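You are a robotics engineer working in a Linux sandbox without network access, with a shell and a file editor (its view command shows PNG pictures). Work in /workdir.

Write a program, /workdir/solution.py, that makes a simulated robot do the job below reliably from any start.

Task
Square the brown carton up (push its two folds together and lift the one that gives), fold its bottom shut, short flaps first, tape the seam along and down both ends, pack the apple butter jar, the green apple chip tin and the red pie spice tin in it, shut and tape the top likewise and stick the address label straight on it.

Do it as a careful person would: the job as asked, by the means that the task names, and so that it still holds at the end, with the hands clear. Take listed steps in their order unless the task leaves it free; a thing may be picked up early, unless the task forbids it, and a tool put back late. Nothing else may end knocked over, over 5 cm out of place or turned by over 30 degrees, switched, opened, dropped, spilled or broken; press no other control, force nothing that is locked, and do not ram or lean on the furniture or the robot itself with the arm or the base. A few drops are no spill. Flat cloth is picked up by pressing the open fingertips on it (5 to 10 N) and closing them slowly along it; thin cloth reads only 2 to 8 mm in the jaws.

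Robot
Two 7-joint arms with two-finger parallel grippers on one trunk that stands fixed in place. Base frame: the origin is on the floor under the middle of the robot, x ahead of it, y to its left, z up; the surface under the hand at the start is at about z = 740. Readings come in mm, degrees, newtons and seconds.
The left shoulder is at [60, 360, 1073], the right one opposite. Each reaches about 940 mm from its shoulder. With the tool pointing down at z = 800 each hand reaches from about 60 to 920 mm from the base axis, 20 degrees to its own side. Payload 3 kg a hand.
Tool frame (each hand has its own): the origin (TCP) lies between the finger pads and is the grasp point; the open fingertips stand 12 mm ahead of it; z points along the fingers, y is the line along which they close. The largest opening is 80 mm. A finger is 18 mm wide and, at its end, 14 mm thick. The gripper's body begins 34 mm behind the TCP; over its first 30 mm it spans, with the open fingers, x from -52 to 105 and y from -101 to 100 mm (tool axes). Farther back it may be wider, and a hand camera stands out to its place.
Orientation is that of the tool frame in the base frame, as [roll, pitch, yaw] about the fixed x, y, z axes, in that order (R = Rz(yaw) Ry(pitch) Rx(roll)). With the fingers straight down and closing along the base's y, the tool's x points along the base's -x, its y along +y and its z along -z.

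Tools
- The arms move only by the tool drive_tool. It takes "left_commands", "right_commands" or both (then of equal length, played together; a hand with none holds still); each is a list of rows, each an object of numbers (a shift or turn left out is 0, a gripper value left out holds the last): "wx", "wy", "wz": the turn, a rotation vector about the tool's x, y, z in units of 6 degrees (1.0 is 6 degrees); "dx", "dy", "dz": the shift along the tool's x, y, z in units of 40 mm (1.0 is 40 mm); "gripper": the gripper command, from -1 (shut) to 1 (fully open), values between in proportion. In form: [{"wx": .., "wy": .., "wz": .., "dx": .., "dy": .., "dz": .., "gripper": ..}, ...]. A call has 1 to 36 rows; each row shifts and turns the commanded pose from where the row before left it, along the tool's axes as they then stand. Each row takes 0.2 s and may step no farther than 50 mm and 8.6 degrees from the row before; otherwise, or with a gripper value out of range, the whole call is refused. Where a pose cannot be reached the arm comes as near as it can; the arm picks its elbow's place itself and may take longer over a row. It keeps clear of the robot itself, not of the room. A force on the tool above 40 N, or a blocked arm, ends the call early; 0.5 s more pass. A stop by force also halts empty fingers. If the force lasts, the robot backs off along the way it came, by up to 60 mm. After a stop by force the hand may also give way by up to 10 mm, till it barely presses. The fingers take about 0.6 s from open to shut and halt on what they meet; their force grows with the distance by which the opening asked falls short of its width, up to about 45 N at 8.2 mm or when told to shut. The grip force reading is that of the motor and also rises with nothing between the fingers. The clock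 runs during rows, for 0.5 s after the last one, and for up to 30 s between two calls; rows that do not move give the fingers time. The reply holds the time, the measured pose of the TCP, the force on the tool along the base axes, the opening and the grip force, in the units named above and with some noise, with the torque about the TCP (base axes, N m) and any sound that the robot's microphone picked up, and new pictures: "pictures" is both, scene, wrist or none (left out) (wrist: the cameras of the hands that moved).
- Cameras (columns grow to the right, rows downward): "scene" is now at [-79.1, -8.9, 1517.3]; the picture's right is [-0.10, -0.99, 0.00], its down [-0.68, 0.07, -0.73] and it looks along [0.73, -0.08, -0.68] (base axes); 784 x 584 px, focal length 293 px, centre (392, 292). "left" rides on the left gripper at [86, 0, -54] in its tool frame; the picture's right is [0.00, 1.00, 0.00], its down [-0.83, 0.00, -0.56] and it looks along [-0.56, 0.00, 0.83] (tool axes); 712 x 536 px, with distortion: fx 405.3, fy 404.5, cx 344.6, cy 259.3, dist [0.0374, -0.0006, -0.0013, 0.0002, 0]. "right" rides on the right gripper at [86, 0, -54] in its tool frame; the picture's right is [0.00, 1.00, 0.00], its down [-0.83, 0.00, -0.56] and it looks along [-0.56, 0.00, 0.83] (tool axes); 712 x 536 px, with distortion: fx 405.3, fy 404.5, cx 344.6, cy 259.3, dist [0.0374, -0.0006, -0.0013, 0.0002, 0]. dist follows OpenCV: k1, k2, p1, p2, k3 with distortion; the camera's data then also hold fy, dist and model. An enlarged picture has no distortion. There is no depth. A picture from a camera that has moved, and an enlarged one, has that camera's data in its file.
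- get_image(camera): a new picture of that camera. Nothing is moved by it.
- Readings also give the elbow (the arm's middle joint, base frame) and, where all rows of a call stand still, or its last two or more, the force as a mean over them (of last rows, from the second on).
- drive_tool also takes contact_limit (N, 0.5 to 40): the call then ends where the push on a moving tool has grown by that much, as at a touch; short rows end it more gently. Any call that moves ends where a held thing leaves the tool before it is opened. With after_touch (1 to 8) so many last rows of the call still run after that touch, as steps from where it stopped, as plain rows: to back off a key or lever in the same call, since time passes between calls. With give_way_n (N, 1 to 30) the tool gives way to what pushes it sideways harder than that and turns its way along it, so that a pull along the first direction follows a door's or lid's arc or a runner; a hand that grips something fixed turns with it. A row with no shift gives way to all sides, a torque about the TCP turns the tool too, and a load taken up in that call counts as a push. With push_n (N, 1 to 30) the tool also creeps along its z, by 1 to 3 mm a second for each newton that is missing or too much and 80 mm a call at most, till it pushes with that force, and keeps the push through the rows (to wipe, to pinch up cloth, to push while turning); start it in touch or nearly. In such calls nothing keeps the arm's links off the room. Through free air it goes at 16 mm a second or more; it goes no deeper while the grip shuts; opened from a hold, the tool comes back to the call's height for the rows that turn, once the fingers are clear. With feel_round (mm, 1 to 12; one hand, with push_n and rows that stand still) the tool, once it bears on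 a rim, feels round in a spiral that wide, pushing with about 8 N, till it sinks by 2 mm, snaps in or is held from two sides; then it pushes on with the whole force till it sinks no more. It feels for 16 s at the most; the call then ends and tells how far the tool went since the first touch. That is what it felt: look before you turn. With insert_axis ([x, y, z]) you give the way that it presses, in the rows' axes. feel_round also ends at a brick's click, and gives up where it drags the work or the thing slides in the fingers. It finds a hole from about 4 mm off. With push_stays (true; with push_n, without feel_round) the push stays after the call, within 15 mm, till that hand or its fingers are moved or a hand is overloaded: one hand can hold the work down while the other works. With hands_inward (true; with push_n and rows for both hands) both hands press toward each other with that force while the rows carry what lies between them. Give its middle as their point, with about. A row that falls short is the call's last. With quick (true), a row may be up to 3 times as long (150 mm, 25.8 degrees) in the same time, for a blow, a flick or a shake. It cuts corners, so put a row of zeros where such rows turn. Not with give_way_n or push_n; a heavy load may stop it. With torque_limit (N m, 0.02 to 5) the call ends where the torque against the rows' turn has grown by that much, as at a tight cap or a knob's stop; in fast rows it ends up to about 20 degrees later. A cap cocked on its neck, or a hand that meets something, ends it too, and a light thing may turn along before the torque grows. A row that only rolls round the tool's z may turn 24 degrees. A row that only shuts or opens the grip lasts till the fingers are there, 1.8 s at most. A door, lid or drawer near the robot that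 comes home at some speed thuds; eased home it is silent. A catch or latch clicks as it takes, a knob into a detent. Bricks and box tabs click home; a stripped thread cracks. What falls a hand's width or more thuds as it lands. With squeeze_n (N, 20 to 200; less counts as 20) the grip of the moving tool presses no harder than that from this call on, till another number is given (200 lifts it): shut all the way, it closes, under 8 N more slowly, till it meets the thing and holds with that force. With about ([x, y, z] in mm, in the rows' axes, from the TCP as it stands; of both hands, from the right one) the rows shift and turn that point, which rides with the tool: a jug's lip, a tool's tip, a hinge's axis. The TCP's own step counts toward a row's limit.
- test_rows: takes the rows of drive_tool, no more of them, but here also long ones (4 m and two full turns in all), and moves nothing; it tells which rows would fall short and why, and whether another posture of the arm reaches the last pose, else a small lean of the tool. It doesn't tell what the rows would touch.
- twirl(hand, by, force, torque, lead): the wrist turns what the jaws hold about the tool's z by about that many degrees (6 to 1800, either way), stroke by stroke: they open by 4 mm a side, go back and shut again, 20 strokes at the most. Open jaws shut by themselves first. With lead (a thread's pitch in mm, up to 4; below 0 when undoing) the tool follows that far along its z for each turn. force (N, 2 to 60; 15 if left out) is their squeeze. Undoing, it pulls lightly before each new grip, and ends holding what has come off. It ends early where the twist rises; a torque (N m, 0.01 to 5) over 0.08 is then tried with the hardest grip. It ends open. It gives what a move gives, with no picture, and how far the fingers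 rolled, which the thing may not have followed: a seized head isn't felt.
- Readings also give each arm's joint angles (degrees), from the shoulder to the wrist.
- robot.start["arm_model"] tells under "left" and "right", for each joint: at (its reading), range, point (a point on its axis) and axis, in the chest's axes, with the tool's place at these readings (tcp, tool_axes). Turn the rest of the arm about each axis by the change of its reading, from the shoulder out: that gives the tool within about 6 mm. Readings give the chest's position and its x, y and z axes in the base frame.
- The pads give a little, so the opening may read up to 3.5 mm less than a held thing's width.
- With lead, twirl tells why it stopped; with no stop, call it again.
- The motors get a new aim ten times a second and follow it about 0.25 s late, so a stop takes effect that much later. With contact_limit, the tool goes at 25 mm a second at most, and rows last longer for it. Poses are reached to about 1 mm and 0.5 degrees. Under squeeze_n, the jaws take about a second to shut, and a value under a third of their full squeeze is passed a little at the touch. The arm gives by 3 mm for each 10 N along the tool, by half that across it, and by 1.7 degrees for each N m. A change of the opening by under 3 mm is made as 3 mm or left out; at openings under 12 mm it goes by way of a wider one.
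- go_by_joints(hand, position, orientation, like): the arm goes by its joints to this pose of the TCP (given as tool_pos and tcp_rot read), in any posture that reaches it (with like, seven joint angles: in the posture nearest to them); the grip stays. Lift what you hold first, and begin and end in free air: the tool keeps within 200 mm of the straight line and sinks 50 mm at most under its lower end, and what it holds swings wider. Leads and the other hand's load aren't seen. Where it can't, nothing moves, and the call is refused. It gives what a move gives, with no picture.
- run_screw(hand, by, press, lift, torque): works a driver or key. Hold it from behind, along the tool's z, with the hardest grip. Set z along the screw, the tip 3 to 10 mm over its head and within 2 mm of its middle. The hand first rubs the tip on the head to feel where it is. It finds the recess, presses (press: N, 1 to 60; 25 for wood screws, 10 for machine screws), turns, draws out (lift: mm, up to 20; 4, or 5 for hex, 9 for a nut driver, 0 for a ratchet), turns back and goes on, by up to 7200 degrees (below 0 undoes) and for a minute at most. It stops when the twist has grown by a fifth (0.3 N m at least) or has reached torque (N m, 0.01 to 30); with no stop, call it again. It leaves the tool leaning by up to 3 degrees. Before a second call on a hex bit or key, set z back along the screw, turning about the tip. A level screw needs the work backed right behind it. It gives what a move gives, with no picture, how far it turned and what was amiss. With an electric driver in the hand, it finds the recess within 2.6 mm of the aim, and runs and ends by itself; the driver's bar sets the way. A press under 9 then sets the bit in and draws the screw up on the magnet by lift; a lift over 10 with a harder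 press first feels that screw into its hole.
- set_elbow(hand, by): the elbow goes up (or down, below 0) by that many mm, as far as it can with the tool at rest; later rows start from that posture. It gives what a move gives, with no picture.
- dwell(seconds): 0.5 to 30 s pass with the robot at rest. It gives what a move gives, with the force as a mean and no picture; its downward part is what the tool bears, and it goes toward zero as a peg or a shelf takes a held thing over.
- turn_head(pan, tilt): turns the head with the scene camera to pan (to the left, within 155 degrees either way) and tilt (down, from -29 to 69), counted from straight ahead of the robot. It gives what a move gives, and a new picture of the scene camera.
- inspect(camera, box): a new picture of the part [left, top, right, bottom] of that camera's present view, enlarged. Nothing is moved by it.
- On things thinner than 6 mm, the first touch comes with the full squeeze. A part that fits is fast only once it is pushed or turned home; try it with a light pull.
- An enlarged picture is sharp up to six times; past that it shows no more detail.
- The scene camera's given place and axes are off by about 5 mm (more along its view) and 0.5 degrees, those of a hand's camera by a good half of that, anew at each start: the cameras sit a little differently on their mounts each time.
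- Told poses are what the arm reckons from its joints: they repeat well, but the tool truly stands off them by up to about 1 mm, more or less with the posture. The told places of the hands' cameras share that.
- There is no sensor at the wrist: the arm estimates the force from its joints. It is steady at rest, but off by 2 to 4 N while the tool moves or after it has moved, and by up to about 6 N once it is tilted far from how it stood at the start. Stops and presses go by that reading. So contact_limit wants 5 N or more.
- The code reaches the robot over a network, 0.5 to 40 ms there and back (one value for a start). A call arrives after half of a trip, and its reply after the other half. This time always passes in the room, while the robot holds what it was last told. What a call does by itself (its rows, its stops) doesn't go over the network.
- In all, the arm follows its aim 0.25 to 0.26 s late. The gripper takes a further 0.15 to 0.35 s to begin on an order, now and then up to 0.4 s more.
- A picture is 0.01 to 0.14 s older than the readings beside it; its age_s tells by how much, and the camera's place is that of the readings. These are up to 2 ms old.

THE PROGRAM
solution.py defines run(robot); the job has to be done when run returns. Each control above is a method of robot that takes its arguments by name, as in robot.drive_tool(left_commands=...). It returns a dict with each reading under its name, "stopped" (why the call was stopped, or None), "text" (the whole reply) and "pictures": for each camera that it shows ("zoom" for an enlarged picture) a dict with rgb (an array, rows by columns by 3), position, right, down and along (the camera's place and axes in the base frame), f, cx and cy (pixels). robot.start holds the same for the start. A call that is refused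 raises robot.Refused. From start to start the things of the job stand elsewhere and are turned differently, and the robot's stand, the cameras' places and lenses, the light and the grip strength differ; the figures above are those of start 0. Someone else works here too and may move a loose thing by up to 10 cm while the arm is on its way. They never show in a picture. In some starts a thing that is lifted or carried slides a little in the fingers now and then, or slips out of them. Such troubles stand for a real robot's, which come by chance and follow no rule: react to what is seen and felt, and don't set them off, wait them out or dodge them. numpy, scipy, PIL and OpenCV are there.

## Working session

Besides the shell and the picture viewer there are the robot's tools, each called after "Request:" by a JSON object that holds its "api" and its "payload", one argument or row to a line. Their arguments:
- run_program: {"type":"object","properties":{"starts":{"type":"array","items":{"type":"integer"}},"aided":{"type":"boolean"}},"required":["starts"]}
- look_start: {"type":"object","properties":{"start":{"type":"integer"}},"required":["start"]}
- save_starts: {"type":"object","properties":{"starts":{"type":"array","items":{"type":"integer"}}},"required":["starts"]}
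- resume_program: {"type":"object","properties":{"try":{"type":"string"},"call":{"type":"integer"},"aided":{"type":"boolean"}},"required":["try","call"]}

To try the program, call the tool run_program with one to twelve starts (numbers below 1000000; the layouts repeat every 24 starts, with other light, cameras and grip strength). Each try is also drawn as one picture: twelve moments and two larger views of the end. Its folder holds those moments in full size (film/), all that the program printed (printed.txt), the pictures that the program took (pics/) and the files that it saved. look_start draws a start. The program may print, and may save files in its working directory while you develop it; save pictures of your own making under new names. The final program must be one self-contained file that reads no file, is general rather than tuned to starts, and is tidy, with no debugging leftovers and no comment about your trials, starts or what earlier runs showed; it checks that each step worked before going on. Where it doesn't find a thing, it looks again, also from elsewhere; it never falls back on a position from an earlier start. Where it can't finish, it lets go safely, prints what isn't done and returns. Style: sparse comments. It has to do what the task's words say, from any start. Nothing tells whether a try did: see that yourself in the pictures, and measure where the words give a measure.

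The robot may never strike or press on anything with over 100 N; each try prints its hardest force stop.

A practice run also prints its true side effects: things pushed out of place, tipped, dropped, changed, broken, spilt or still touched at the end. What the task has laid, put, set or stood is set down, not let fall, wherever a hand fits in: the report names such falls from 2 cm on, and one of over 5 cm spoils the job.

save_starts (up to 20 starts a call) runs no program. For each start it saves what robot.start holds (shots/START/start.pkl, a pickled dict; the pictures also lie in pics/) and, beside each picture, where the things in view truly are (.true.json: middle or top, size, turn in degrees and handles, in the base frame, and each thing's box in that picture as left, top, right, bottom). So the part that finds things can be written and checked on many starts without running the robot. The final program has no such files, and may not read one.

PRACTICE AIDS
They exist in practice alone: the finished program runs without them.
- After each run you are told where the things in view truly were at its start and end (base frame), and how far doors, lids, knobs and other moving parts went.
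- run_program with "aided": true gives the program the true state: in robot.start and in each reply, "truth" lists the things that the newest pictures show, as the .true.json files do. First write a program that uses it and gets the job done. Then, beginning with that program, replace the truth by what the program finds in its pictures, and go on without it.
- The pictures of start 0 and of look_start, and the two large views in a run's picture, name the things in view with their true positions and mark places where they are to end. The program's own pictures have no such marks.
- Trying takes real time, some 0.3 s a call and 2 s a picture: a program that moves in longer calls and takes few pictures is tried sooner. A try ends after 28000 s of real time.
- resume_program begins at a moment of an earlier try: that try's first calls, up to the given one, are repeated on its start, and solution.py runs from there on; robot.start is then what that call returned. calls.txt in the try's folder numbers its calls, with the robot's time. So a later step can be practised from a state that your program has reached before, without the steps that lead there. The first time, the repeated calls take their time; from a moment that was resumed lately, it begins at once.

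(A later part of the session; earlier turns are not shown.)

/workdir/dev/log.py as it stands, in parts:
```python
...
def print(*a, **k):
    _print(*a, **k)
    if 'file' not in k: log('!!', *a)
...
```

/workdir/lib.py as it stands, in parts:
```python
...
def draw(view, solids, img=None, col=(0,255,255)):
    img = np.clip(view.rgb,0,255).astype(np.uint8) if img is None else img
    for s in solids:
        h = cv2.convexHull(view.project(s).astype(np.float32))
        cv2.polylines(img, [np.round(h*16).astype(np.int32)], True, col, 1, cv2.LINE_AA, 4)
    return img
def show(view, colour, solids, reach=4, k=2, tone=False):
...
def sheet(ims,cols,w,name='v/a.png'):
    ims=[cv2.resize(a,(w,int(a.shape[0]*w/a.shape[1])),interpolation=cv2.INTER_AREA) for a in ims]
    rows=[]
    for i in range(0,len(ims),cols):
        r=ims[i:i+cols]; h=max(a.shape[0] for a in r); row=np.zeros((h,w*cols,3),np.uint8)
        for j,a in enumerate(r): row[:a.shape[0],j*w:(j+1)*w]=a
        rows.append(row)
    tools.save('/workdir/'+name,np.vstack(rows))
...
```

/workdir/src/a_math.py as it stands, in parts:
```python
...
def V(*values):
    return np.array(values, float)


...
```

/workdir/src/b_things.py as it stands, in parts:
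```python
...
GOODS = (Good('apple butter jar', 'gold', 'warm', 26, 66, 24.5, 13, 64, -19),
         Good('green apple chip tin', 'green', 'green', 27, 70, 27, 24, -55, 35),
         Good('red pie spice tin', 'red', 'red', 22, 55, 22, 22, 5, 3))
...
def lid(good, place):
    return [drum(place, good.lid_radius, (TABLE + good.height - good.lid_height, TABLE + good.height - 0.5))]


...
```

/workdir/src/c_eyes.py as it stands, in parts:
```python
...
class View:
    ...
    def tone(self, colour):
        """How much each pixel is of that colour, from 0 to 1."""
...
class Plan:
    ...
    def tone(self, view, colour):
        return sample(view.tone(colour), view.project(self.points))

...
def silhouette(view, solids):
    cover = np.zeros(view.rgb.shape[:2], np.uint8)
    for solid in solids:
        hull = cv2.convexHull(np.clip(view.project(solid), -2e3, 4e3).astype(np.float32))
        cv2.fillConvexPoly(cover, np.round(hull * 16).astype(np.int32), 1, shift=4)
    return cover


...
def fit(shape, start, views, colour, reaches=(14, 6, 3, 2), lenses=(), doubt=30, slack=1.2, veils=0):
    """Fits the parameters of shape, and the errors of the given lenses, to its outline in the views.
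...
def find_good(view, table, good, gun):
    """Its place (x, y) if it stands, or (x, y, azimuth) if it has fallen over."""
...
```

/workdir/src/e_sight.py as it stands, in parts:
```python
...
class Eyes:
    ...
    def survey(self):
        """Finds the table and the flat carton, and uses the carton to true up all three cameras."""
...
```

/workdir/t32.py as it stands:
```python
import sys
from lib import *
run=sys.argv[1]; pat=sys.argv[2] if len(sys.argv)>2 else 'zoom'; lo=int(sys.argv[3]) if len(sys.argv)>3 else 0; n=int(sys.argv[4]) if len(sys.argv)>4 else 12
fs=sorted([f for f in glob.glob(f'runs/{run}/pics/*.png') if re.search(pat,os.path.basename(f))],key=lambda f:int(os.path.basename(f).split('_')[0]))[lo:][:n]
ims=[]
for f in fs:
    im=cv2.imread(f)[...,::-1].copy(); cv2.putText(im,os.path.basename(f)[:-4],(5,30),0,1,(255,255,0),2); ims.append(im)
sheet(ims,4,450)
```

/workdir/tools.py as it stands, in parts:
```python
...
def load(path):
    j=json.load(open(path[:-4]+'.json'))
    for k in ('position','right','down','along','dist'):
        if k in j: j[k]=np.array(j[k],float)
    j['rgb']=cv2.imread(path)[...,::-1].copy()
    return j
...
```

Request:
{"api": "run_program", "payload": {
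  "starts": [202,203,204,205,206,207,208,209,210,211,212,213]
}}

```text
start 202: the program ran to its end; ended at 999 s after 457 calls; force stops 0; side effects: none; picture: runs/108_start202/film.png
truly, at the start (base frame, mm): brown carton middle [628.0, 76.0, 742.0], turned -72.0 degrees; apple butter jar middle [694.0, 417.0, 773.0], turned -8.0 degrees; brown carton inside top [586.0, 63.0, 813.0], turned -72.0 degrees; green apple chip tin middle [684.0, 279.0, 775.0], turned 80.0 degrees; red pie spice tin middle [550.0, 255.0, 767.0], turned -96.0 degrees; address label middle [689.0, -266.0, 815.0], turned -108.0 degrees; brown carton back bottom flap middle [589.0, -83.0, 751.0], turned to 0.0 degrees (shut 90.0, open 0.0); brown carton back wall middle [671.0, -57.0, 751.0], turned to 178.0 degrees (shut 90.0, open 0.0); brown carton front bottom flap middle [546.0, 50.0, 742.0], turned to 0.0 degrees (shut 90.0, open 0.0); brown carton left bottom flap middle [540.0, 80.0, 748.0], turned to 0.0 degrees (shut 90.0, open 0.0); label feeder middle [713.0, -274.0, 777.0], turned -108.0 degrees; brown carton back top flap middle [753.0, -30.0, 751.0], turned to 0.0 degrees (shut 90.0, open 0.0); brown carton left wall middle [619.0, 105.0, 748.0], turned to 2.0 degrees (shut 90.0, open 0.0); brown carton front top flap middle [710.0, 103.0, 742.0], turned to 0.0 degrees (shut 90.0, open 0.0); brown carton left top flap middle [697.0, 130.0, 748.0], turned to 0.0 degrees (shut 90.0, open 0.0)
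truly, at the end (base frame, mm): brown carton middle [606.0, -64.0, 792.0], turned -177.0 degrees; address label middle [600.0, -21.0, 845.0], turned -87.0 degrees; red tape gun middle [717.0, -475.0, 769.0], turned 21.0 degrees; label feeder middle [714.0, -274.0, 777.0], turned -108.0 degrees
truly, parts that move: brown carton back bottom flap turns from 90 (shut) to 0 (open) degrees: 0 at the start, -15.9 to 90.3 on the way, 90 at the end; brown carton back wall turns from 90 (shut) to 0 (open) degrees: 178 at the start, 45 to 178 on the way, 90.1 at the end; brown carton front bottom flap turns from 90 (shut) to 0 (open) degrees: 0 at the start, -0.3 to 90.3 on the way, 90 at the end; brown carton left bottom flap turns from 90 (shut) to 0 (open) degrees: 0 at the start, 0 to 112.9 on the way, 89.7 at the end; brown carton back top flap turns from 90 (shut) to 0 (open) degrees: 0 at the start, -97.5 to 90.3 on the way, 90.2 at the end; brown carton left wall turns from 90 (shut) to 0 (open) degrees: 2 at the start, 2 to 135 on the way, 89.9 at the end; brown carton front top flap turns from 90 (shut) to 0 (open) degrees: 0 at the start, -94.8 to 90.3 on the way, 90.2 at the end; brown carton left top flap turns from 90 (shut) to 0 (open) degrees: 0 at the start, -10 to 106.7 on the way, 89.9 at the end
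Trying again: the red pie spice tin is not where it was
The carton is packed, taped and labelled.

start 203: the program ran to its end; ended at 993 s after 450 calls; force stops 0; side effects: none; picture: runs/108_start203/film.png
truly, at the start (base frame, mm): brown carton middle [587.0, 50.0, 742.0], turned -84.0 degrees; apple butter jar middle [793.0, 208.0, 773.0], turned 122.0 degrees; brown carton inside top [543.0, 45.0, 813.0], turned -84.0 degrees; green apple chip tin middle [754.0, 305.0, 775.0], turned 105.0 degrees; red pie spice tin middle [669.0, 246.0, 767.0], turned -88.0 degrees; address label middle [593.0, -270.0, 815.0], turned -93.0 degrees; label feeder middle [619.0, -271.0, 777.0], turned -93.0 degrees; brown carton back bottom flap middle [516.0, -98.0, 751.0], turned to 0.0 degrees (shut 90.0, open 0.0); brown carton back wall middle [602.0, -89.0, 751.0], turned to 178.0 degrees (shut 90.0, open 0.0); brown carton left bottom flap middle [502.0, 71.0, 748.0], turned to 0.0 degrees (shut 90.0, open 0.0); brown carton left wall middle [584.0, 80.0, 748.0], turned to 2.0 degrees (shut 90.0, open 0.0); brown carton back top flap middle [687.0, -81.0, 751.0], turned to 0.0 degrees (shut 90.0, open 0.0); brown carton left top flap middle [666.0, 88.0, 748.0], turned to 0.0 degrees (shut 90.0, open 0.0); brown carton front bottom flap middle [501.0, 41.0, 742.0], turned to 0.0 degrees (shut 90.0, open 0.0); brown carton front top flap middle [673.0, 59.0, 742.0], turned to 0.0 degrees (shut 90.0, open 0.0)
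truly, at the end (base frame, mm): brown carton middle [613.0, -64.0, 792.0], turned -178.0 degrees; address label middle [609.0, -22.0, 845.0], turned -88.0 degrees; label feeder middle [619.0, -271.0, 777.0], turned -93.0 degrees; red tape gun middle [722.0, -466.0, 769.0], turned 13.0 degrees
truly, parts that move: brown carton back bottom flap turns from 90 (shut) to 0 (open) degrees: 0 at the start, -14.1 to 90.3 on the way, 90 at the end; brown carton back wall turns from 90 (shut) to 0 (open) degrees: 178 at the start, 45 to 178 on the way, 90.1 at the end; brown carton left bottom flap turns from 90 (shut) to 0 (open) degrees: 0 at the start, 0 to 113 on the way, 89.7 at the end; brown carton left wall turns from 90 (shut) to 0 (open) degrees: 2 at the start, 2 to 135 on the way, 89.9 at the end; brown carton back top flap turns from 90 (shut) to 0 (open) degrees: 0 at the start, -98.5 to 90.3 on the way, 90.3 at the end; brown carton left top flap turns from 90 (shut) to 0 (open) degrees: 0 at the start, -9 to 105.9 on the way, 89.9 at the end; brown carton front bottom flap turns from 90 (shut) to 0 (open) degrees: 0 at the start, -1.5 to 90.3 on the way, 90 at the end; brown carton front top flap turns from 90 (shut) to 0 (open) degrees: 0 at the start, -97.2 to 90.3 on the way, 90.3 at the end
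The carton is packed, taped and labelled.

start 204: the program ran to its end; ended at 648 s after 324 calls; force stops 0; side effects: none; picture: runs/108_start204/film.png
truly, at the start (base frame, mm): brown carton middle [638.0, -40.0, 742.0], turned -92.0 degrees; apple butter jar middle [512.0, 133.0, 773.0], turned 94.0 degrees; brown carton inside top [593.0, -39.0, 813.0], turned -92.0 degrees; green apple chip tin middle [830.0, 49.0, 775.0], turned -126.0 degrees; red pie spice tin middle [670.0, 158.0, 767.0], turned -140.0 degrees; address label middle [621.0, -350.0, 815.0], turned -117.0 degrees; brown carton back bottom flap middle [548.0, -178.0, 751.0], turned to 0.0 degrees (shut 90.0, open 0.0); brown carton back wall middle [634.0, -180.0, 751.0], turned to 178.0 degrees (shut 90.0, open 0.0); label feeder middle [644.0, -362.0, 777.0], turned -117.0 degrees; brown carton front bottom flap middle [551.0, -38.0, 742.0], turned to 0.0 degrees (shut 90.0, open 0.0); brown carton left bottom flap middle [556.0, -8.0, 748.0], turned to 0.0 degrees (shut 90.0, open 0.0); brown carton back top flap middle [720.0, -183.0, 751.0], turned to 0.0 degrees (shut 90.0, open 0.0); brown carton left wall middle [638.0, -10.0, 748.0], turned to 2.0 degrees (shut 90.0, open 0.0); brown carton front top flap middle [724.0, -43.0, 742.0], turned to 0.0 degrees (shut 90.0, open 0.0); brown carton left top flap middle [721.0, -13.0, 748.0], turned to 0.0 degrees (shut 90.0, open 0.0)
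truly, at the end (base frame, mm): brown carton middle [613.0, -60.0, 792.0], turned -179.0 degrees; apple butter jar middle [701.0, 375.0, 773.0], turned 94.0 degrees; green apple chip tin middle [503.0, 379.0, 775.0], turned 160.0 degrees; red pie spice tin middle [603.0, 375.0, 767.0], turned -95.0 degrees; address label middle [621.0, -350.0, 815.0], turned -117.0 degrees; label feeder middle [644.0, -362.0, 777.0], turned -117.0 degrees; brown carton back top flap middle [610.0, 111.0, 866.0], turned to -49.5 degrees (shut 90.0, open 0.0); red tape gun middle [739.0, -552.0, 769.0], turned -8.0 degrees; brown carton front top flap middle [613.0, -88.0, 866.0], turned to -50.0 degrees (shut 90.0, open 0.0)
truly, parts that move: brown carton back bottom flap turns from 90 (shut) to 0 (open) degrees: 0 at the start, -12.2 to 90.2 on the way, 90.1 at the end; brown carton back wall turns from 90 (shut) to 0 (open) degrees: 178 at the start, 45 to 178 on the way, 90.1 at the end; brown carton front bottom flap turns from 90 (shut) to 0 (open) degrees: 0 at the start, 0 to 90.2 on the way, 90.1 at the end; brown carton left bottom flap turns from 90 (shut) to 0 (open) degrees: 0 at the start, 0 to 112.2 on the way, 89.7 at the end; brown carton back top flap turns from 90 (shut) to 0 (open) degrees: 0 at the start, -97.6 to 4.5 on the way, -49.5 at the end; brown carton left wall turns from 90 (shut) to 0 (open) degrees: 2 at the start, 2 to 135 on the way, 89.9 at the end; brown carton front top flap turns from 90 (shut) to 0 (open) degrees: 0 at the start, -98.7 to 1.6 on the way, -50 at the end; brown carton left top flap turns from 90 (shut) to 0 (open) degrees: 0 at the start, -7.7 to 0 on the way, -0.8 at the end
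Trying again: the apple butter jar is not where it was
Trying again: the apple butter jar is not where it was
Trying again: the apple butter jar is not where it was
Trying again: the apple butter jar is not where it was
Trying again: the apple butter jar is not where it was
Trying again: the apple butter jar is not where it was
Trying again: the apple butter jar is not where it was
Stopped: the apple butter jar is not where it was. Not done: packing the apple butter jar, packing the green apple chip tin, packing the red pie spice tin, raising the top flaps, folding the top shut, taping the top, sticking the label on, pressing the label down, putting the tape gun back.

start 205: the program ran to its end; ended at 1013 s after 466 calls; force stops 0; side effects: none; picture: runs/108_start205/film.png
truly, at the start (base frame, mm): brown carton middle [658.0, 21.0, 742.0], turned -103.0 degrees; apple butter jar middle [680.0, 214.0, 773.0], turned -89.0 degrees; brown carton inside top [615.0, 31.0, 813.0], turned -103.0 degrees; green apple chip tin middle [592.0, 303.0, 775.0], turned -70.0 degrees; red pie spice tin middle [771.0, 303.0, 767.0], turned -12.0 degrees; address label middle [627.0, -298.0, 815.0], turned -109.0 degrees; label feeder middle [652.0, -307.0, 777.0], turned -109.0 degrees; brown carton back bottom flap middle [543.0, -97.0, 751.0], turned to 0.0 degrees (shut 90.0, open 0.0); brown carton back wall middle [627.0, -116.0, 751.0], turned to 178.0 degrees (shut 90.0, open 0.0); brown carton back top flap middle [711.0, -135.0, 751.0], turned to 0.0 degrees (shut 90.0, open 0.0); brown carton front bottom flap middle [574.0, 40.0, 742.0], turned to 0.0 degrees (shut 90.0, open 0.0); brown carton left bottom flap middle [584.0, 68.0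, 748.0], turned to 0.0 degrees (shut 90.0, open 0.0); brown carton left wall middle [665.0, 50.0, 748.0], turned to 2.0 degrees (shut 90.0, open 0.0); brown carton front top flap middle [742.0, 1.0, 742.0], turned to 0.0 degrees (shut 90.0, open 0.0); brown carton left top flap middle [745.0, 31.0, 748.0], turned to 0.0 degrees (shut 90.0, open 0.0)
truly, at the end (base frame, mm): brown carton middle [611.0, -63.0, 792.0], turned -178.0 degrees; address label middle [606.0, -22.0, 845.0], turned -88.0 degrees; label feeder middle [652.0, -307.0, 777.0], turned -109.0 degrees; red tape gun middle [707.0, -524.0, 769.0], turned 30.0 degrees
truly, parts that move: brown carton back bottom flap turns from 90 (shut) to 0 (open) degrees: 0 at the start, -14 to 90.3 on the way, 90 at the end; brown carton back wall turns from 90 (shut) to 0 (open) degrees: 178 at the start, 45 to 178 on the way, 90.1 at the end; brown carton back top flap turns from 90 (shut) to 0 (open) degrees: 0 at the start, -95.8 to 90.3 on the way, 90.3 at the end; brown carton front bottom flap turns from 90 (shut) to 0 (open) degrees: 0 at the start, -0.6 to 90.3 on the way, 90 at the end; brown carton left bottom flap turns from 90 (shut) to 0 (open) degrees: 0 at the start, 0 to 112.7 on the way, 89.7 at the end; brown carton left wall turns from 90 (shut) to 0 (open) degrees: 2 at the start, 2 to 135 on the way, 89.9 at the end; brown carton front top flap turns from 90 (shut) to 0 (open) degrees: 0 at the start, -97.1 to 90.3 on the way, 90.3 at the end; brown carton left top flap turns from 90 (shut) to 0 (open) degrees: 0 at the start, -8.5 to 107.9 on the way, 89.9 at the end
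Trying again: the red pie spice tin is not where it was
The carton is packed, taped and labelled.

start 206: the program ran to its end; ended at 1022 s after 474 calls; force stops 0; side effects: none; picture: runs/108_start206/film.png
truly, at the start (base frame, mm): brown carton middle [629.0, 117.0, 742.0], turned -88.0 degrees; apple butter jar middle [591.0, 453.0, 773.0], turned -112.0 degrees; brown carton inside top [585.0, 115.0, 813.0], turned -88.0 degrees; green apple chip tin middle [558.0, 290.0, 775.0], turned -75.0 degrees; red pie spice tin middle [730.0, 287.0, 767.0], turned 134.0 degrees; address label middle [541.0, -214.0, 815.0], turned -95.0 degrees; brown carton left bottom flap middle [546.0, 144.0, 748.0], turned to 0.0 degrees (shut 90.0, open 0.0); brown carton back bottom flap middle [548.0, -26.0, 751.0], turned to 0.0 degrees (shut 90.0, open 0.0); brown carton front bottom flap middle [543.0, 114.0, 742.0], turned to 0.0 degrees (shut 90.0, open 0.0); brown carton left wall middle [628.0, 147.0, 748.0], turned to 2.0 degrees (shut 90.0, open 0.0); label feeder middle [567.0, -217.0, 777.0], turned -95.0 degrees; brown carton back wall middle [634.0, -23.0, 751.0], turned to 178.0 degrees (shut 90.0, open 0.0); brown carton left top flap middle [711.0, 150.0, 748.0], turned to 0.0 degrees (shut 90.0, open 0.0); brown carton front top flap middle [715.0, 120.0, 742.0], turned to 0.0 degrees (shut 90.0, open 0.0)
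truly, at the end (base frame, mm): brown carton middle [612.0, -63.0, 792.0], turned -178.0 degrees; address label middle [607.0, -19.0, 845.0], turned -88.0 degrees; label feeder middle [567.0, -217.0, 777.0], turned -95.0 degrees
truly, parts that move: brown carton left bottom flap turns from 90 (shut) to 0 (open) degrees: 0 at the start, 0 to 112.7 on the way, 89.7 at the end; brown carton back bottom flap turns from 90 (shut) to 0 (open) degrees: 0 at the start, -15.9 to 90.1 on the way, 90 at the end; brown carton front bottom flap turns from 90 (shut) to 0 (open) degrees: 0 at the start, -0.2 to 90.1 on the way, 90 at the end; brown carton left wall turns from 90 (shut) to 0 (open) degrees: 2 at the start, 2 to 135 on the way, 89.9 at the end; brown carton back wall turns from 90 (shut) to 0 (open) degrees: 178 at the start, 45 to 178 on the way, 90.1 at the end; brown carton left top flap turns from 90 (shut) to 0 (open) degrees: 0 at the start, -9 to 106.2 on the way, 89.9 at the end; brown carton front top flap turns from 90 (shut) to 0 (open) degrees: 0 at the start, -97.5 to 90.3 on the way, 90.3 at the end; brown carton right bottom flap turns from 90 (shut) to 0 (open) degrees: -0 at the start, -0 to 112.1 on the way, 89.7 at the end
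Trying again: the apple butter jar is not where it was
The carton is packed, taped and labelled.

start 207: the program ran to its end; ended at 996 s after 448 calls; force stops 0; side effects: none; picture: runs/108_start207/film.png
truly, at the start (base frame, mm): brown carton middle [666.0, -47.0, 742.0], turned -100.0 degrees; apple butter jar middle [575.0, 115.0, 773.0], turned 104.0 degrees; brown carton inside top [622.0, -39.0, 813.0], turned -100.0 degrees; green apple chip tin middle [836.0, 120.0, 775.0], turned -22.0 degrees; red pie spice tin middle [704.0, 114.0, 767.0], turned -105.0 degrees; address label middle [592.0, -377.0, 815.0], turned -98.0 degrees; brown carton left bottom flap middle [591.0, -3.0, 748.0], turned to 0.0 degrees (shut 90.0, open 0.0); brown carton back bottom flap middle [556.0, -169.0, 751.0], turned to 0.0 degrees (shut 90.0, open 0.0); brown carton front bottom flap middle [581.0, -32.0, 742.0], turned to 0.0 degrees (shut 90.0, open 0.0); brown carton back wall middle [641.0, -185.0, 751.0], turned to 178.0 degrees (shut 90.0, open 0.0); label feeder middle [618.0, -381.0, 777.0], turned -98.0 degrees; brown carton left wall middle [672.0, -18.0, 748.0], turned to 2.0 degrees (shut 90.0, open 0.0); brown carton back top flap middle [726.0, -200.0, 751.0], turned to 0.0 degrees (shut 90.0, open 0.0); brown carton left top flap middle [753.0, -32.0, 748.0], turned to 0.0 degrees (shut 90.0, open 0.0); brown carton front top flap middle [751.0, -63.0, 742.0], turned to 0.0 degrees (shut 90.0, open 0.0)
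truly, at the end (base frame, mm): brown carton middle [609.0, -57.0, 792.0], turned -178.0 degrees; address label middle [604.0, -16.0, 845.0], turned -89.0 degrees; label feeder middle [618.0, -381.0, 777.0], turned -98.0 degrees
truly, parts that move: brown carton left bottom flap turns from 90 (shut) to 0 (open) degrees: 0 at the start, 0 to 112.2 on the way, 89.7 at the end; brown carton back bottom flap turns from 90 (shut) to 0 (open) degrees: 0 at the start, -16 to 90.3 on the way, 90 at the end; brown carton front bottom flap turns from 90 (shut) to 0 (open) degrees: 0 at the start, 0 to 90.2 on the way, 90 at the end; brown carton back wall turns from 90 (shut) to 0 (open) degrees: 178 at the start, 45 to 178 on the way, 90.1 at the end; brown carton left wall turns from 90 (shut) to 0 (open) degrees: 2 at the start, 2 to 135 on the way, 89.9 at the end; brown carton back top flap turns from 90 (shut) to 0 (open) degrees: 0 at the start, -97.8 to 90.3 on the way, 90.3 at the end; brown carton left top flap turns from 90 (shut) to 0 (open) degrees: 0 at the start, -9.8 to 107.7 on the way, 89.9 at the end; brown carton front top flap turns from 90 (shut) to 0 (open) degrees: 0 at the start, -96.2 to 90.3 on the way, 90.3 at the end
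The carton is packed, taped and labelled.

start 208: the program ran to its end; ended at 1081 s after 485 calls; force stops 0; side effects: none; picture: runs/108_start208/film.png
truly, at the start (base frame, mm): brown carton middle [711.0, 101.0, 742.0], turned -84.0 degrees; apple butter jar middle [846.0, 228.0, 773.0], turned -155.0 degrees; brown carton inside top [667.0, 97.0, 813.0], turned -84.0 degrees; green apple chip tin middle [938.0, 204.0, 775.0], turned -84.0 degrees; red pie spice tin middle [683.0, 299.0, 767.0], turned -57.0 degrees; address label middle [699.0, -251.0, 815.0], turned -91.0 degrees; label feeder middle [725.0, -251.0, 777.0], turned -91.0 degrees; brown carton right bottom flap middle [648.0, -77.0, 744.0], turned to -0.0 degrees (shut 90.0, open 0.0); brown carton back bottom flap middle [641.0, -47.0, 751.0], turned to 0.0 degrees (shut 90.0, open 0.0); brown carton right wall middle [730.0, -68.0, 744.0], turned to 2.0 degrees (shut 90.0, open 0.0); brown carton left bottom flap middle [626.0, 122.0, 748.0], turned to 0.0 degrees (shut 90.0, open 0.0); brown carton back wall middle [726.0, -38.0, 751.0], turned to 178.0 degrees (shut 90.0, open 0.0); brown carton left wall middle [708.0, 131.0, 748.0], turned to 2.0 degrees (shut 90.0, open 0.0); brown carton front bottom flap middle [626.0, 92.0, 742.0], turned to 0.0 degrees (shut 90.0, open 0.0); red tape gun middle [756.0, -458.0, 769.0], turned -3.0 degrees; brown carton right top flap middle [812.0, -59.0, 744.0], turned to -0.0 degrees (shut 90.0, open 0.0)
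truly, at the end (base frame, mm): brown carton middle [635.0, -85.0, 792.0], turned 178.0 degrees; address label middle [633.0, -41.0, 845.0], turned -92.0 degrees; red tape gun middle [755.0, -459.0, 769.0], turned -3.0 degrees; label feeder middle [725.0, -251.0, 777.0], turned -92.0 degrees
truly, parts that move: brown carton right bottom flap turns from 90 (shut) to 0 (open) degrees: -0 at the start, -0 to 111.9 on the way, 89.7 at the end; brown carton back bottom flap turns from 90 (shut) to 0 (open) degrees: 0 at the start, -15 to 90.3 on the way, 90 at the end; brown carton right wall turns from 90 (shut) to 0 (open) degrees: 2 at the start, 2 to 135 on the way, 89.9 at the end; brown carton left bottom flap turns from 90 (shut) to 0 (open) degrees: 0 at the start, 0 to 111.9 on the way, 89.7 at the end; brown carton back wall turns from 90 (shut) to 0 (open) degrees: 178 at the start, 45 to 178 on the way, 90.1 at the end; brown carton left wall turns from 90 (shut) to 0 (open) degrees: 2 at the start, 2 to 135 on the way, 89.9 at the end; brown carton front bottom flap turns from 90 (shut) to 0 (open) degrees: 0 at the start, -0.3 to 90.3 on the way, 90 at the end; brown carton right top flap turns from 90 (shut) to 0 (open) degrees: -0 at the start, -0.8 to 104.3 on the way, 89.7 at the end
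Trying again: stopped in row 12 (left hand): the held thing left the tool; the commanded pose is now the measured one
Trying again: stopped in row 6 (left hand): the held thing left the tool; the commanded pose is now the measured one
The carton is packed, taped and labelled.

start 209: the program ran to its end; ended at 1028 s after 467 calls; force stops 0; side effects: none; picture: runs/108_start209/film.png
truly, at the start (base frame, mm): brown carton middle [636.0, -2.0, 742.0], turned -76.0 degrees; apple butter jar middle [648.0, 185.0, 773.0], turned -136.0 degrees; brown carton inside top [593.0, -13.0, 813.0], turned -76.0 degrees; green apple chip tin middle [756.0, 236.0, 775.0], turned 78.0 degrees; red pie spice tin middle [729.0, 316.0, 767.0], turned 129.0 degrees; address label middle [574.0, -333.0, 815.0], turned -79.0 degrees; brown carton back bottom flap middle [586.0, -159.0, 751.0], turned to 0.0 degrees (shut 90.0, open 0.0); brown carton front bottom flap middle [553.0, -23.0, 742.0], turned to 0.0 degrees (shut 90.0, open 0.0); brown carton left bottom flap middle [549.0, 7.0, 748.0], turned to 0.0 degrees (shut 90.0, open 0.0); brown carton back wall middle [669.0, -138.0, 751.0], turned to 178.0 degrees (shut 90.0, open 0.0); label feeder middle [600.0, -328.0, 777.0], turned -79.0 degrees; brown carton left wall middle [629.0, 27.0, 748.0], turned to 2.0 degrees (shut 90.0, open 0.0); brown carton back top flap middle [753.0, -118.0, 751.0], turned to 0.0 degrees (shut 90.0, open 0.0); brown carton front top flap middle [720.0, 18.0, 742.0], turned to 0.0 degrees (shut 90.0, open 0.0); brown carton left top flap middle [709.0, 46.0, 748.0], turned to 0.0 degrees (shut 90.0, open 0.0)
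truly, at the end (base frame, mm): brown carton middle [611.0, -62.0, 792.0], turned -178.0 degrees; address label middle [607.0, -18.0, 845.0], turned -88.0 degrees; label feeder middle [600.0, -328.0, 777.0], turned -79.0 degrees; red tape gun middle [712.0, -515.0, 769.0], turned 7.0 degrees
truly, parts that move: brown carton back bottom flap turns from 90 (shut) to 0 (open) degrees: 0 at the start, -14.6 to 90.3 on the way, 90 at the end; brown carton front bottom flap turns from 90 (shut) to 0 (open) degrees: 0 at the start, -0.6 to 90.3 on the way, 90 at the end; brown carton left bottom flap turns from 90 (shut) to 0 (open) degrees: 0 at the start, 0 to 112.6 on the way, 89.7 at the end; brown carton back wall turns from 90 (shut) to 0 (open) degrees: 178 at the start, 45 to 178 on the way, 90.2 at the end; brown carton left wall turns from 90 (shut) to 0 (open) degrees: 2 at the start, 2 to 135 on the way, 89.8 at the end; brown carton back top flap turns from 90 (shut) to 0 (open) degrees: 0 at the start, -96.8 to 90.1 on the way, 90 at the end; brown carton front top flap turns from 90 (shut) to 0 (open) degrees: 0 at the start, -97.2 to 90.1 on the way, 90 at the end; brown carton left top flap turns from 90 (shut) to 0 (open) degrees: 0 at the start, -8.2 to 106.6 on the way, 89.7 at the end
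Trying again: stopped in row 20 (left hand): the held thing left the tool; the commanded pose is now the measured one
The carton is packed, taped and labelled.

start 210: the program ran to its end; ended at 1009 s after 453 calls; force stops 0; side effects: none; picture: runs/108_start210/film.png
truly, at the start (base frame, mm): brown carton middle [653.0, 60.0, 742.0], turned -101.0 degrees; apple butter jar middle [633.0, 248.0, 773.0], turned 1.0 degrees; brown carton inside top [609.0, 69.0, 813.0], turned -101.0 degrees; green apple chip tin middle [718.0, 233.0, 775.0], turned -60.0 degrees; red pie spice tin middle [753.0, 317.0, 767.0], turned 108.0 degrees; address label middle [566.0, -320.0, 815.0], turned -101.0 degrees; brown carton back bottom flap middle [542.0, -61.0, 751.0], turned to 0.0 degrees (shut 90.0, open 0.0); brown carton back wall middle [627.0, -77.0, 751.0], turned to 178.0 degrees (shut 90.0, open 0.0); brown carton back top flap middle [712.0, -93.0, 751.0], turned to 0.0 degrees (shut 90.0, open 0.0); label feeder middle [592.0, -325.0, 777.0], turned -101.0 degrees; brown carton left bottom flap middle [578.0, 105.0, 748.0], turned to 0.0 degrees (shut 90.0, open 0.0); brown carton front bottom flap middle [568.0, 77.0, 742.0], turned to 0.0 degrees (shut 90.0, open 0.0); brown carton left wall middle [659.0, 90.0, 748.0], turned to 2.0 degrees (shut 90.0, open 0.0); brown carton front top flap middle [738.0, 44.0, 742.0], turned to 0.0 degrees (shut 90.0, open 0.0); brown carton left top flap middle [740.0, 75.0, 748.0], turned to 0.0 degrees (shut 90.0, open 0.0)
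truly, at the end (base frame, mm): brown carton middle [609.0, -63.0, 792.0], turned -178.0 degrees; address label middle [605.0, -18.0, 845.0], turned -88.0 degrees; label feeder middle [592.0, -325.0, 777.0], turned -101.0 degrees
truly, parts that move: brown carton back bottom flap turns from 90 (shut) to 0 (open) degrees: 0 at the start, -16.4 to 90.3 on the way, 90 at the end; brown carton back wall turns from 90 (shut) to 0 (open) degrees: 178 at the start, 45 to 178 on the way, 90.1 at the end; brown carton back top flap turns from 90 (shut) to 0 (open) degrees: 0 at the start, -95.7 to 90.2 on the way, 90.1 at the end; brown carton left bottom flap turns from 90 (shut) to 0 (open) degrees: 0 at the start, 0 to 111.7 on the way, 89.7 at the end; brown carton front bottom flap turns from 90 (shut) to 0 (open) degrees: 0 at the start, -0.1 to 90.3 on the way, 90 at the end; brown carton left wall turns from 90 (shut) to 0 (open) degrees: 2 at the start, 2 to 135 on the way, 89.9 at the end; brown carton front top flap turns from 90 (shut) to 0 (open) degrees: 0 at the start, -96.8 to 90.2 on the way, 90.1 at the end; brown carton left top flap turns from 90 (shut) to 0 (open) degrees: 0 at the start, -10.5 to 105.5 on the way, 89.8 at the end
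The carton is packed, taped and labelled.

start 211: the program ran to its end; ended at 1013 s after 466 calls; force stops 0; side effects: none; picture: runs/108_start211/film.png
truly, at the start (base frame, mm): brown carton middle [669.0, -2.0, 742.0], turned -99.0 degrees; apple butter jar middle [646.0, 189.0, 773.0], turned -124.0 degrees; brown carton inside top [625.0, 5.0, 813.0], turned -99.0 degrees; green apple chip tin middle [734.0, 291.0, 775.0], turned 37.0 degrees; red pie spice tin middle [800.0, 183.0, 767.0], turned -45.0 degrees; address label middle [673.0, -333.0, 815.0], turned -75.0 degrees; brown carton back wall middle [648.0, -140.0, 751.0], turned to 178.0 degrees (shut 90.0, open 0.0); brown carton back top flap middle [733.0, -153.0, 751.0], turned to 0.0 degrees (shut 90.0, open 0.0); label feeder middle [698.0, -326.0, 777.0], turned -75.0 degrees; brown carton back bottom flap middle [562.0, -126.0, 751.0], turned to 0.0 degrees (shut 90.0, open 0.0); brown carton front top flap middle [755.0, -15.0, 742.0], turned to 0.0 degrees (shut 90.0, open 0.0); brown carton left wall middle [674.0, 28.0, 748.0], turned to 2.0 degrees (shut 90.0, open 0.0); brown carton left top flap middle [755.0, 15.0, 748.0], turned to 0.0 degrees (shut 90.0, open 0.0); brown carton front bottom flap middle [584.0, 12.0, 742.0], turned to 0.0 degrees (shut 90.0, open 0.0); brown carton left bottom flap middle [592.0, 41.0, 748.0], turned to 0.0 degrees (shut 90.0, open 0.0); red tape gun middle [702.0, -503.0, 769.0], turned -11.0 degrees
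truly, at the end (base frame, mm): brown carton middle [611.0, -64.0, 792.0], turned -178.0 degrees; address label middle [607.0, -19.0, 845.0], turned -88.0 degrees; label feeder middle [698.0, -326.0, 777.0], turned -75.0 degrees; red tape gun middle [700.0, -511.0, 769.0], turned -11.0 degrees
truly, parts that move: brown carton back wall turns from 90 (shut) to 0 (open) degrees: 178 at the start, 45 to 178 on the way, 90.2 at the end; brown carton back top flap turns from 90 (shut) to 0 (open) degrees: 0 at the start, -96.6 to 90.3 on the way, 90.3 at the end; brown carton back bottom flap turns from 90 (shut) to 0 (open) degrees: 0 at the start, -11.7 to 90.3 on the way, 90 at the end; brown carton front top flap turns from 90 (shut) to 0 (open) degrees: 0 at the start, -96.4 to 90.3 on the way, 90.3 at the end; brown carton left wall turns from 90 (shut) to 0 (open) degrees: 2 at the start, 2 to 135 on the way, 89.8 at the end; brown carton left top flap turns from 90 (shut) to 0 (open) degrees: 0 at the start, -6.6 to 108 on the way, 89.9 at the end; brown carton front bottom flap turns from 90 (shut) to 0 (open) degrees: 0 at the start, 0 to 90.3 on the way, 90 at the end; brown carton left bottom flap turns from 90 (shut) to 0 (open) degrees: 0 at the start, 0 to 110.3 on the way, 89.7 at the end
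Trying again: the red pie spice tin is not where it was
The carton is packed, taped and labelled.

start 212: the program ran to its end; ended at 1041 s after 465 calls; force stops 0; side effects: none; picture: runs/108_start212/film.png
truly, at the start (base frame, mm): brown carton middle [708.0, 52.0, 742.0], turned -86.0 degrees; apple butter jar middle [609.0, 210.0, 773.0], turned 110.0 degrees; brown carton inside top [663.0, 49.0, 813.0], turned -86.0 degrees; green apple chip tin middle [803.0, 371.0, 775.0], turned -131.0 degrees; red pie spice tin middle [904.0, 62.0, 767.0], turned -176.0 degrees; address label middle [774.0, -282.0, 815.0], turned -71.0 degrees; brown carton back bottom flap middle [631.0, -94.0, 751.0], turned to 0.0 degrees (shut 90.0, open 0.0); brown carton back wall middle [717.0, -88.0, 751.0], turned to 178.0 degrees (shut 90.0, open 0.0); label feeder middle [799.0, -274.0, 777.0], turned -71.0 degrees; brown carton back top flap middle [804.0, -82.0, 751.0], turned to 0.0 degrees (shut 90.0, open 0.0); brown carton front bottom flap middle [622.0, 46.0, 742.0], turned to 0.0 degrees (shut 90.0, open 0.0); brown carton left bottom flap middle [623.0, 76.0, 748.0], turned to 0.0 degrees (shut 90.0, open 0.0); brown carton left wall middle [706.0, 82.0, 748.0], turned to 2.0 degrees (shut 90.0, open 0.0); red tape gun middle [777.0, -448.0, 769.0], turned -3.0 degrees; brown carton front top flap middle [794.0, 58.0, 742.0], turned to 0.0 degrees (shut 90.0, open 0.0); brown carton left top flap middle [788.0, 88.0, 748.0], turned to 0.0 degrees (shut 90.0, open 0.0)
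truly, at the end (base frame, mm): brown carton middle [639.0, -82.0, 792.0], turned 179.0 degrees; address label middle [638.0, -36.0, 845.0], turned -91.0 degrees; red tape gun middle [776.0, -449.0, 769.0], turned -3.0 degrees
truly, parts that move: brown carton back bottom flap turns from 90 (shut) to 0 (open) degrees: 0 at the start, -11.1 to 90.3 on the way, 90 at the end; brown carton back wall turns from 90 (shut) to 0 (open) degrees: 178 at the start, 45 to 178 on the way, 90.1 at the end; brown carton back top flap turns from 90 (shut) to 0 (open) degrees: 0 at the start, -99 to 90.3 on the way, 90.2 at the end; brown carton front bottom flap turns from 90 (shut) to 0 (open) degrees: 0 at the start, -0.2 to 90.3 on the way, 90 at the end; brown carton left bottom flap turns from 90 (shut) to 0 (open) degrees: 0 at the start, 0 to 111.5 on the way, 89.7 at the end; brown carton left wall turns from 90 (shut) to 0 (open) degrees: 2 at the start, 2 to 135 on the way, 89.9 at the end; brown carton front top flap turns from 90 (shut) to 0 (open) degrees: 0 at the start, -97.2 to 90.3 on the way, 90.2 at the end; brown carton left top flap turns from 90 (shut) to 0 (open) degrees: 0 at the start, -6.6 to 107.6 on the way, 89.9 at the end
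Trying again: the green apple chip tin is not where it was
The carton is packed, taped and labelled.

start 213: the program ran to its end; ended at 1005 s after 452 calls; force stops 0; side effects: none; picture: runs/108_start213/film.png
truly, at the start (base frame, mm): brown carton middle [723.0, 56.0, 742.0], turned -106.0 degrees; apple butter jar middle [641.0, 225.0, 773.0], turned 57.0 degrees; brown carton inside top [680.0, 69.0, 813.0], turned -106.0 degrees; green apple chip tin middle [636.0, 363.0, 775.0], turned -135.0 degrees; red pie spice tin middle [826.0, 273.0, 767.0], turned 46.0 degrees; address label middle [706.0, -255.0, 815.0], turned -115.0 degrees; brown carton right bottom flap middle [596.0, -84.0, 744.0], turned to -0.0 degrees (shut 90.0, open 0.0); brown carton back bottom flap middle [600.0, -54.0, 751.0], turned to 0.0 degrees (shut 90.0, open 0.0); brown carton right wall middle [675.0, -107.0, 744.0], turned to 2.0 degrees (shut 90.0, open 0.0); brown carton back wall middle [683.0, -78.0, 751.0], turned to 178.0 degrees (shut 90.0, open 0.0); label feeder middle [729.0, -266.0, 777.0], turned -115.0 degrees; brown carton back top flap middle [766.0, -102.0, 751.0], turned to 0.0 degrees (shut 90.0, open 0.0); brown carton front bottom flap middle [640.0, 80.0, 742.0], turned to 0.0 degrees (shut 90.0, open 0.0); brown carton left bottom flap middle [652.0, 108.0, 748.0], turned to 0.0 degrees (shut 90.0, open 0.0); brown carton left wall middle [731.0, 85.0, 748.0], turned to 2.0 degrees (shut 90.0, open 0.0); brown carton front top flap middle [805.0, 32.0, 742.0], turned to 0.0 degrees (shut 90.0, open 0.0)
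truly, at the end (base frame, mm): brown carton middle [636.0, -80.0, 792.0], turned 179.0 degrees; address label middle [637.0, -35.0, 845.0], turned -91.0 degrees; label feeder middle [729.0, -266.0, 777.0], turned -115.0 degrees
truly, parts that move: brown carton right bottom flap turns from 90 (shut) to 0 (open) degrees: -0 at the start, -0 to 111.7 on the way, 89.7 at the end; brown carton back bottom flap turns from 90 (shut) to 0 (open) degrees: 0 at the start, -16.2 to 90.3 on the way, 90 at the end; brown carton right wall turns from 90 (shut) to 0 (open) degrees: 2 at the start, 2 to 135 on the way, 89.9 at the end; brown carton back wall turns from 90 (shut) to 0 (open) degrees: 178 at the start, 45 to 178 on the way, 90.1 at the end; brown carton back top flap turns from 90 (shut) to 0 (open) degrees: 0 at the start, -96.3 to 90.3 on the way, 90.3 at the end; brown carton front bottom flap turns from 90 (shut) to 0 (open) degrees: 0 at the start, -0.3 to 90.3 on the way, 90 at the end; brown carton left bottom flap turns from 90 (shut) to 0 (open) degrees: 0 at the start, 0 to 110.1 on the way, 89.7 at the end; brown carton left wall turns from 90 (shut) to 0 (open) degrees: 2 at the start, 2 to 135 on the way, 89.9 at the end
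Trying again: the robot refused a move (it found no way there; nothing moved)
The carton is packed, taped and labelled.
```

```bash
cd /workdir && ls runs/108_start204/pics | grep png | tail -16 | tr '\n' ' '; python3 t32.py 108_start204 'left' -4 4; cat t14.py | head -30
```

```text
337_left.png 340_zoom.png 341_zoom.png 342_zoom.png 343_zoom.png 346_left.png 349_zoom.png 350_zoom.png 351_zoom.png 352_zoom.png 355_left.png 358_zoom.png 359_zoom.png 360_zoom.png 361_zoom.png 365_left.png from lib import *
def survey(run, k=0):
    L={'scene': Lens(6, 0.6), 'left': Lens(3, 0.35), 'right': Lens(3, 0.35)}
    fs=[f for f in sorted(glob.glob(f'runs/{run}/pics/*.png'), key=lambda f:int(os.path.basename(f).split('_')[0])) if not os.path.basename(f).startswith('000')][6*k:6*k+6]
    vs=[View(tools.load(f), L[{'zoom':'scene'}.get(f[:-4].split('_')[-1], f[:-4].split('_')[-1])]) for f in fs]
    wide=vs[0]; table=find_table(wide); place=find_flat_carton(wide,table)
    around = Plan((table.front + 10, place[0] + 200), (place[1] - 350, place[1] + 350), TABLE, 8).points
    vs[2].learn_grey(around.reshape(-1,3)); vs[4].learn_grey(around.reshape(-1,3))
    return L,vs,table,place
if __name__=='__main__':
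    L,vs,table,place=survey('079_start121')
    print(place,true_flat(121),table.front,table.left,[l.grey for l in L.values()])
    p,share=fit(flat_carton, place, vs[1:], 'card', (28, 14, 6, 3, 2, 2), list(L.values()))
    print(p,share,[l.error for l in L.values()])
    for v in vs[1:]:
        o=Outline(v,v.tone('card'),flat_carton(p),2); m=o.misfit(np.vstack(flat_carton(p)))
        print(o.count,o.keep.sum(),(abs(m)<1.2+.7/o.scale).sum())
    sheet([show(v,'card',flat_carton(p),2,tone=True) for v in vs[1:]],3,520)
```

View /workdir/v/a.png

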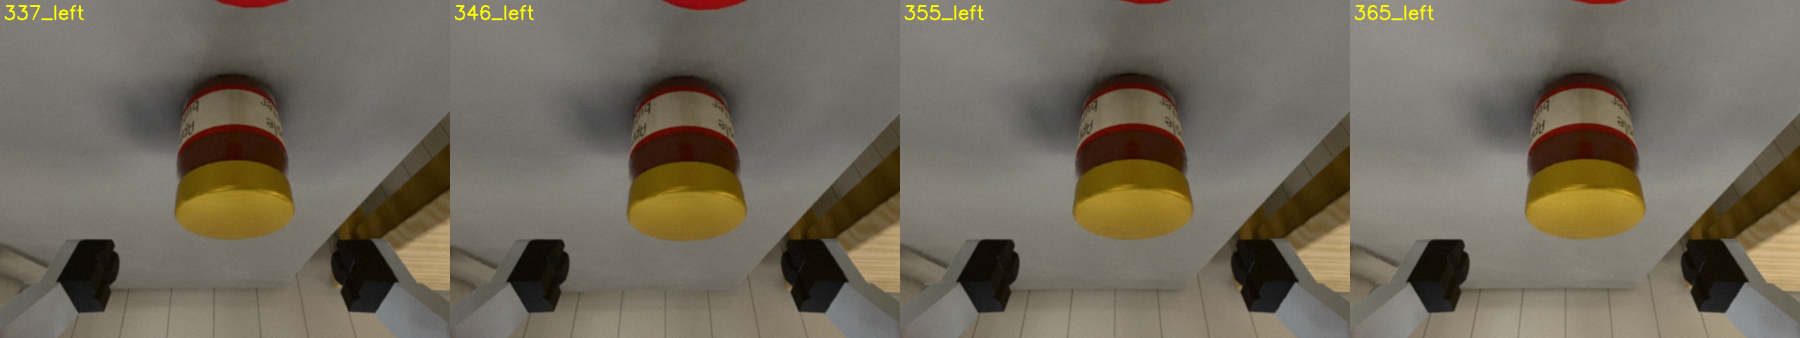

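```bash
cd /workdir && cat > t38.py <<'E'
from t28 import *
run='108_start204'
L,vs,table,place=survey(run)
p,share=fit(flat_carton, place, vs[1:], 'card', (28, 14, 6, 3, 3, 3), list(L.values()), slack=3)
print(share,[(l.grey,l.error) for l in L.values()])
g=GOODS[0]; ims=[]
for n in ('337_left','365_left'):
    v=View(tools.load(f'runs/{run}/pics/{n}.png'),L['left'])
    for s in ((701,375),(705,370)):
        pl,o=fit(partial(lid,g),V(*s),[v],g.colour,(10,5,3)); m=silhouette(v,lid(g,pl))>0
        print(pl,o,v.tone('gold')[m].mean(), np.percentile(v.rgb[m]/v.lens.grey,(10,50,90),axis=0)*100)
    ims.append(show(v,'gold',lid(g,pl),3,tone=True))
for n in ('359_zoom','360_zoom','361_zoom'):
    v=View(tools.load(f'runs/{run}/pics/{n}.png'),L['scene']); print([find_good(v,table,g,V(739,-552)) for g in GOODS])
ims.append(draw(v,lid(GOODS[0],(701,375))))
sheet(ims,3,560)
E
python3 t38.py
```

```text
0.984 [(array([140.6, 133.1, 127.5], dtype=float32), array([-2.2, -5. ,  9.5, -0.2,  0.4,  0.1])), (array([123.8, 120.1, 112.7], dtype=float32), array([-1.9,  3.7,  9.7,  0.1, -0. , -0.2])), (array([146.4, 139. , 133.4], dtype=float32), array([ 0.9,  1.3, -1.3, -0.2, -0.1, -0.1]))]
[702.7 374.9] 1.0 0.9469797 [[ 78.5  61.5   4. ]
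 [107.1  88.5  30.5]
 [126.3 105.7  37.8]]
[702.7 374.9] 1.0 0.9469797 [[ 78.5  61.5   4. ]
 [107.1  88.5  30.5]
 [126.3 105.7  37.8]]
[702.7 375. ] 1.0 0.9494778 [[ 88.7  70.1   5.3]
 [120.9 100.4  35.5]
 [143.5 120.5  43.7]]
[702.7 375. ] 1.0 0.9494778 [[ 88.7  70.1   5.3]
 [120.9 100.4  35.5]
 [143.5 120.5  43.7]]
[array([692.7, 370. ]), array([497.4, 373.5]), array([595.3, 369. ])]
[array([692.8, 370.1]), array([497.4, 373.4]), array([595.4, 369. ])]
[array([692.7, 370.1]), array([497.3, 373.5]), array([595.3, 369.1])]
```

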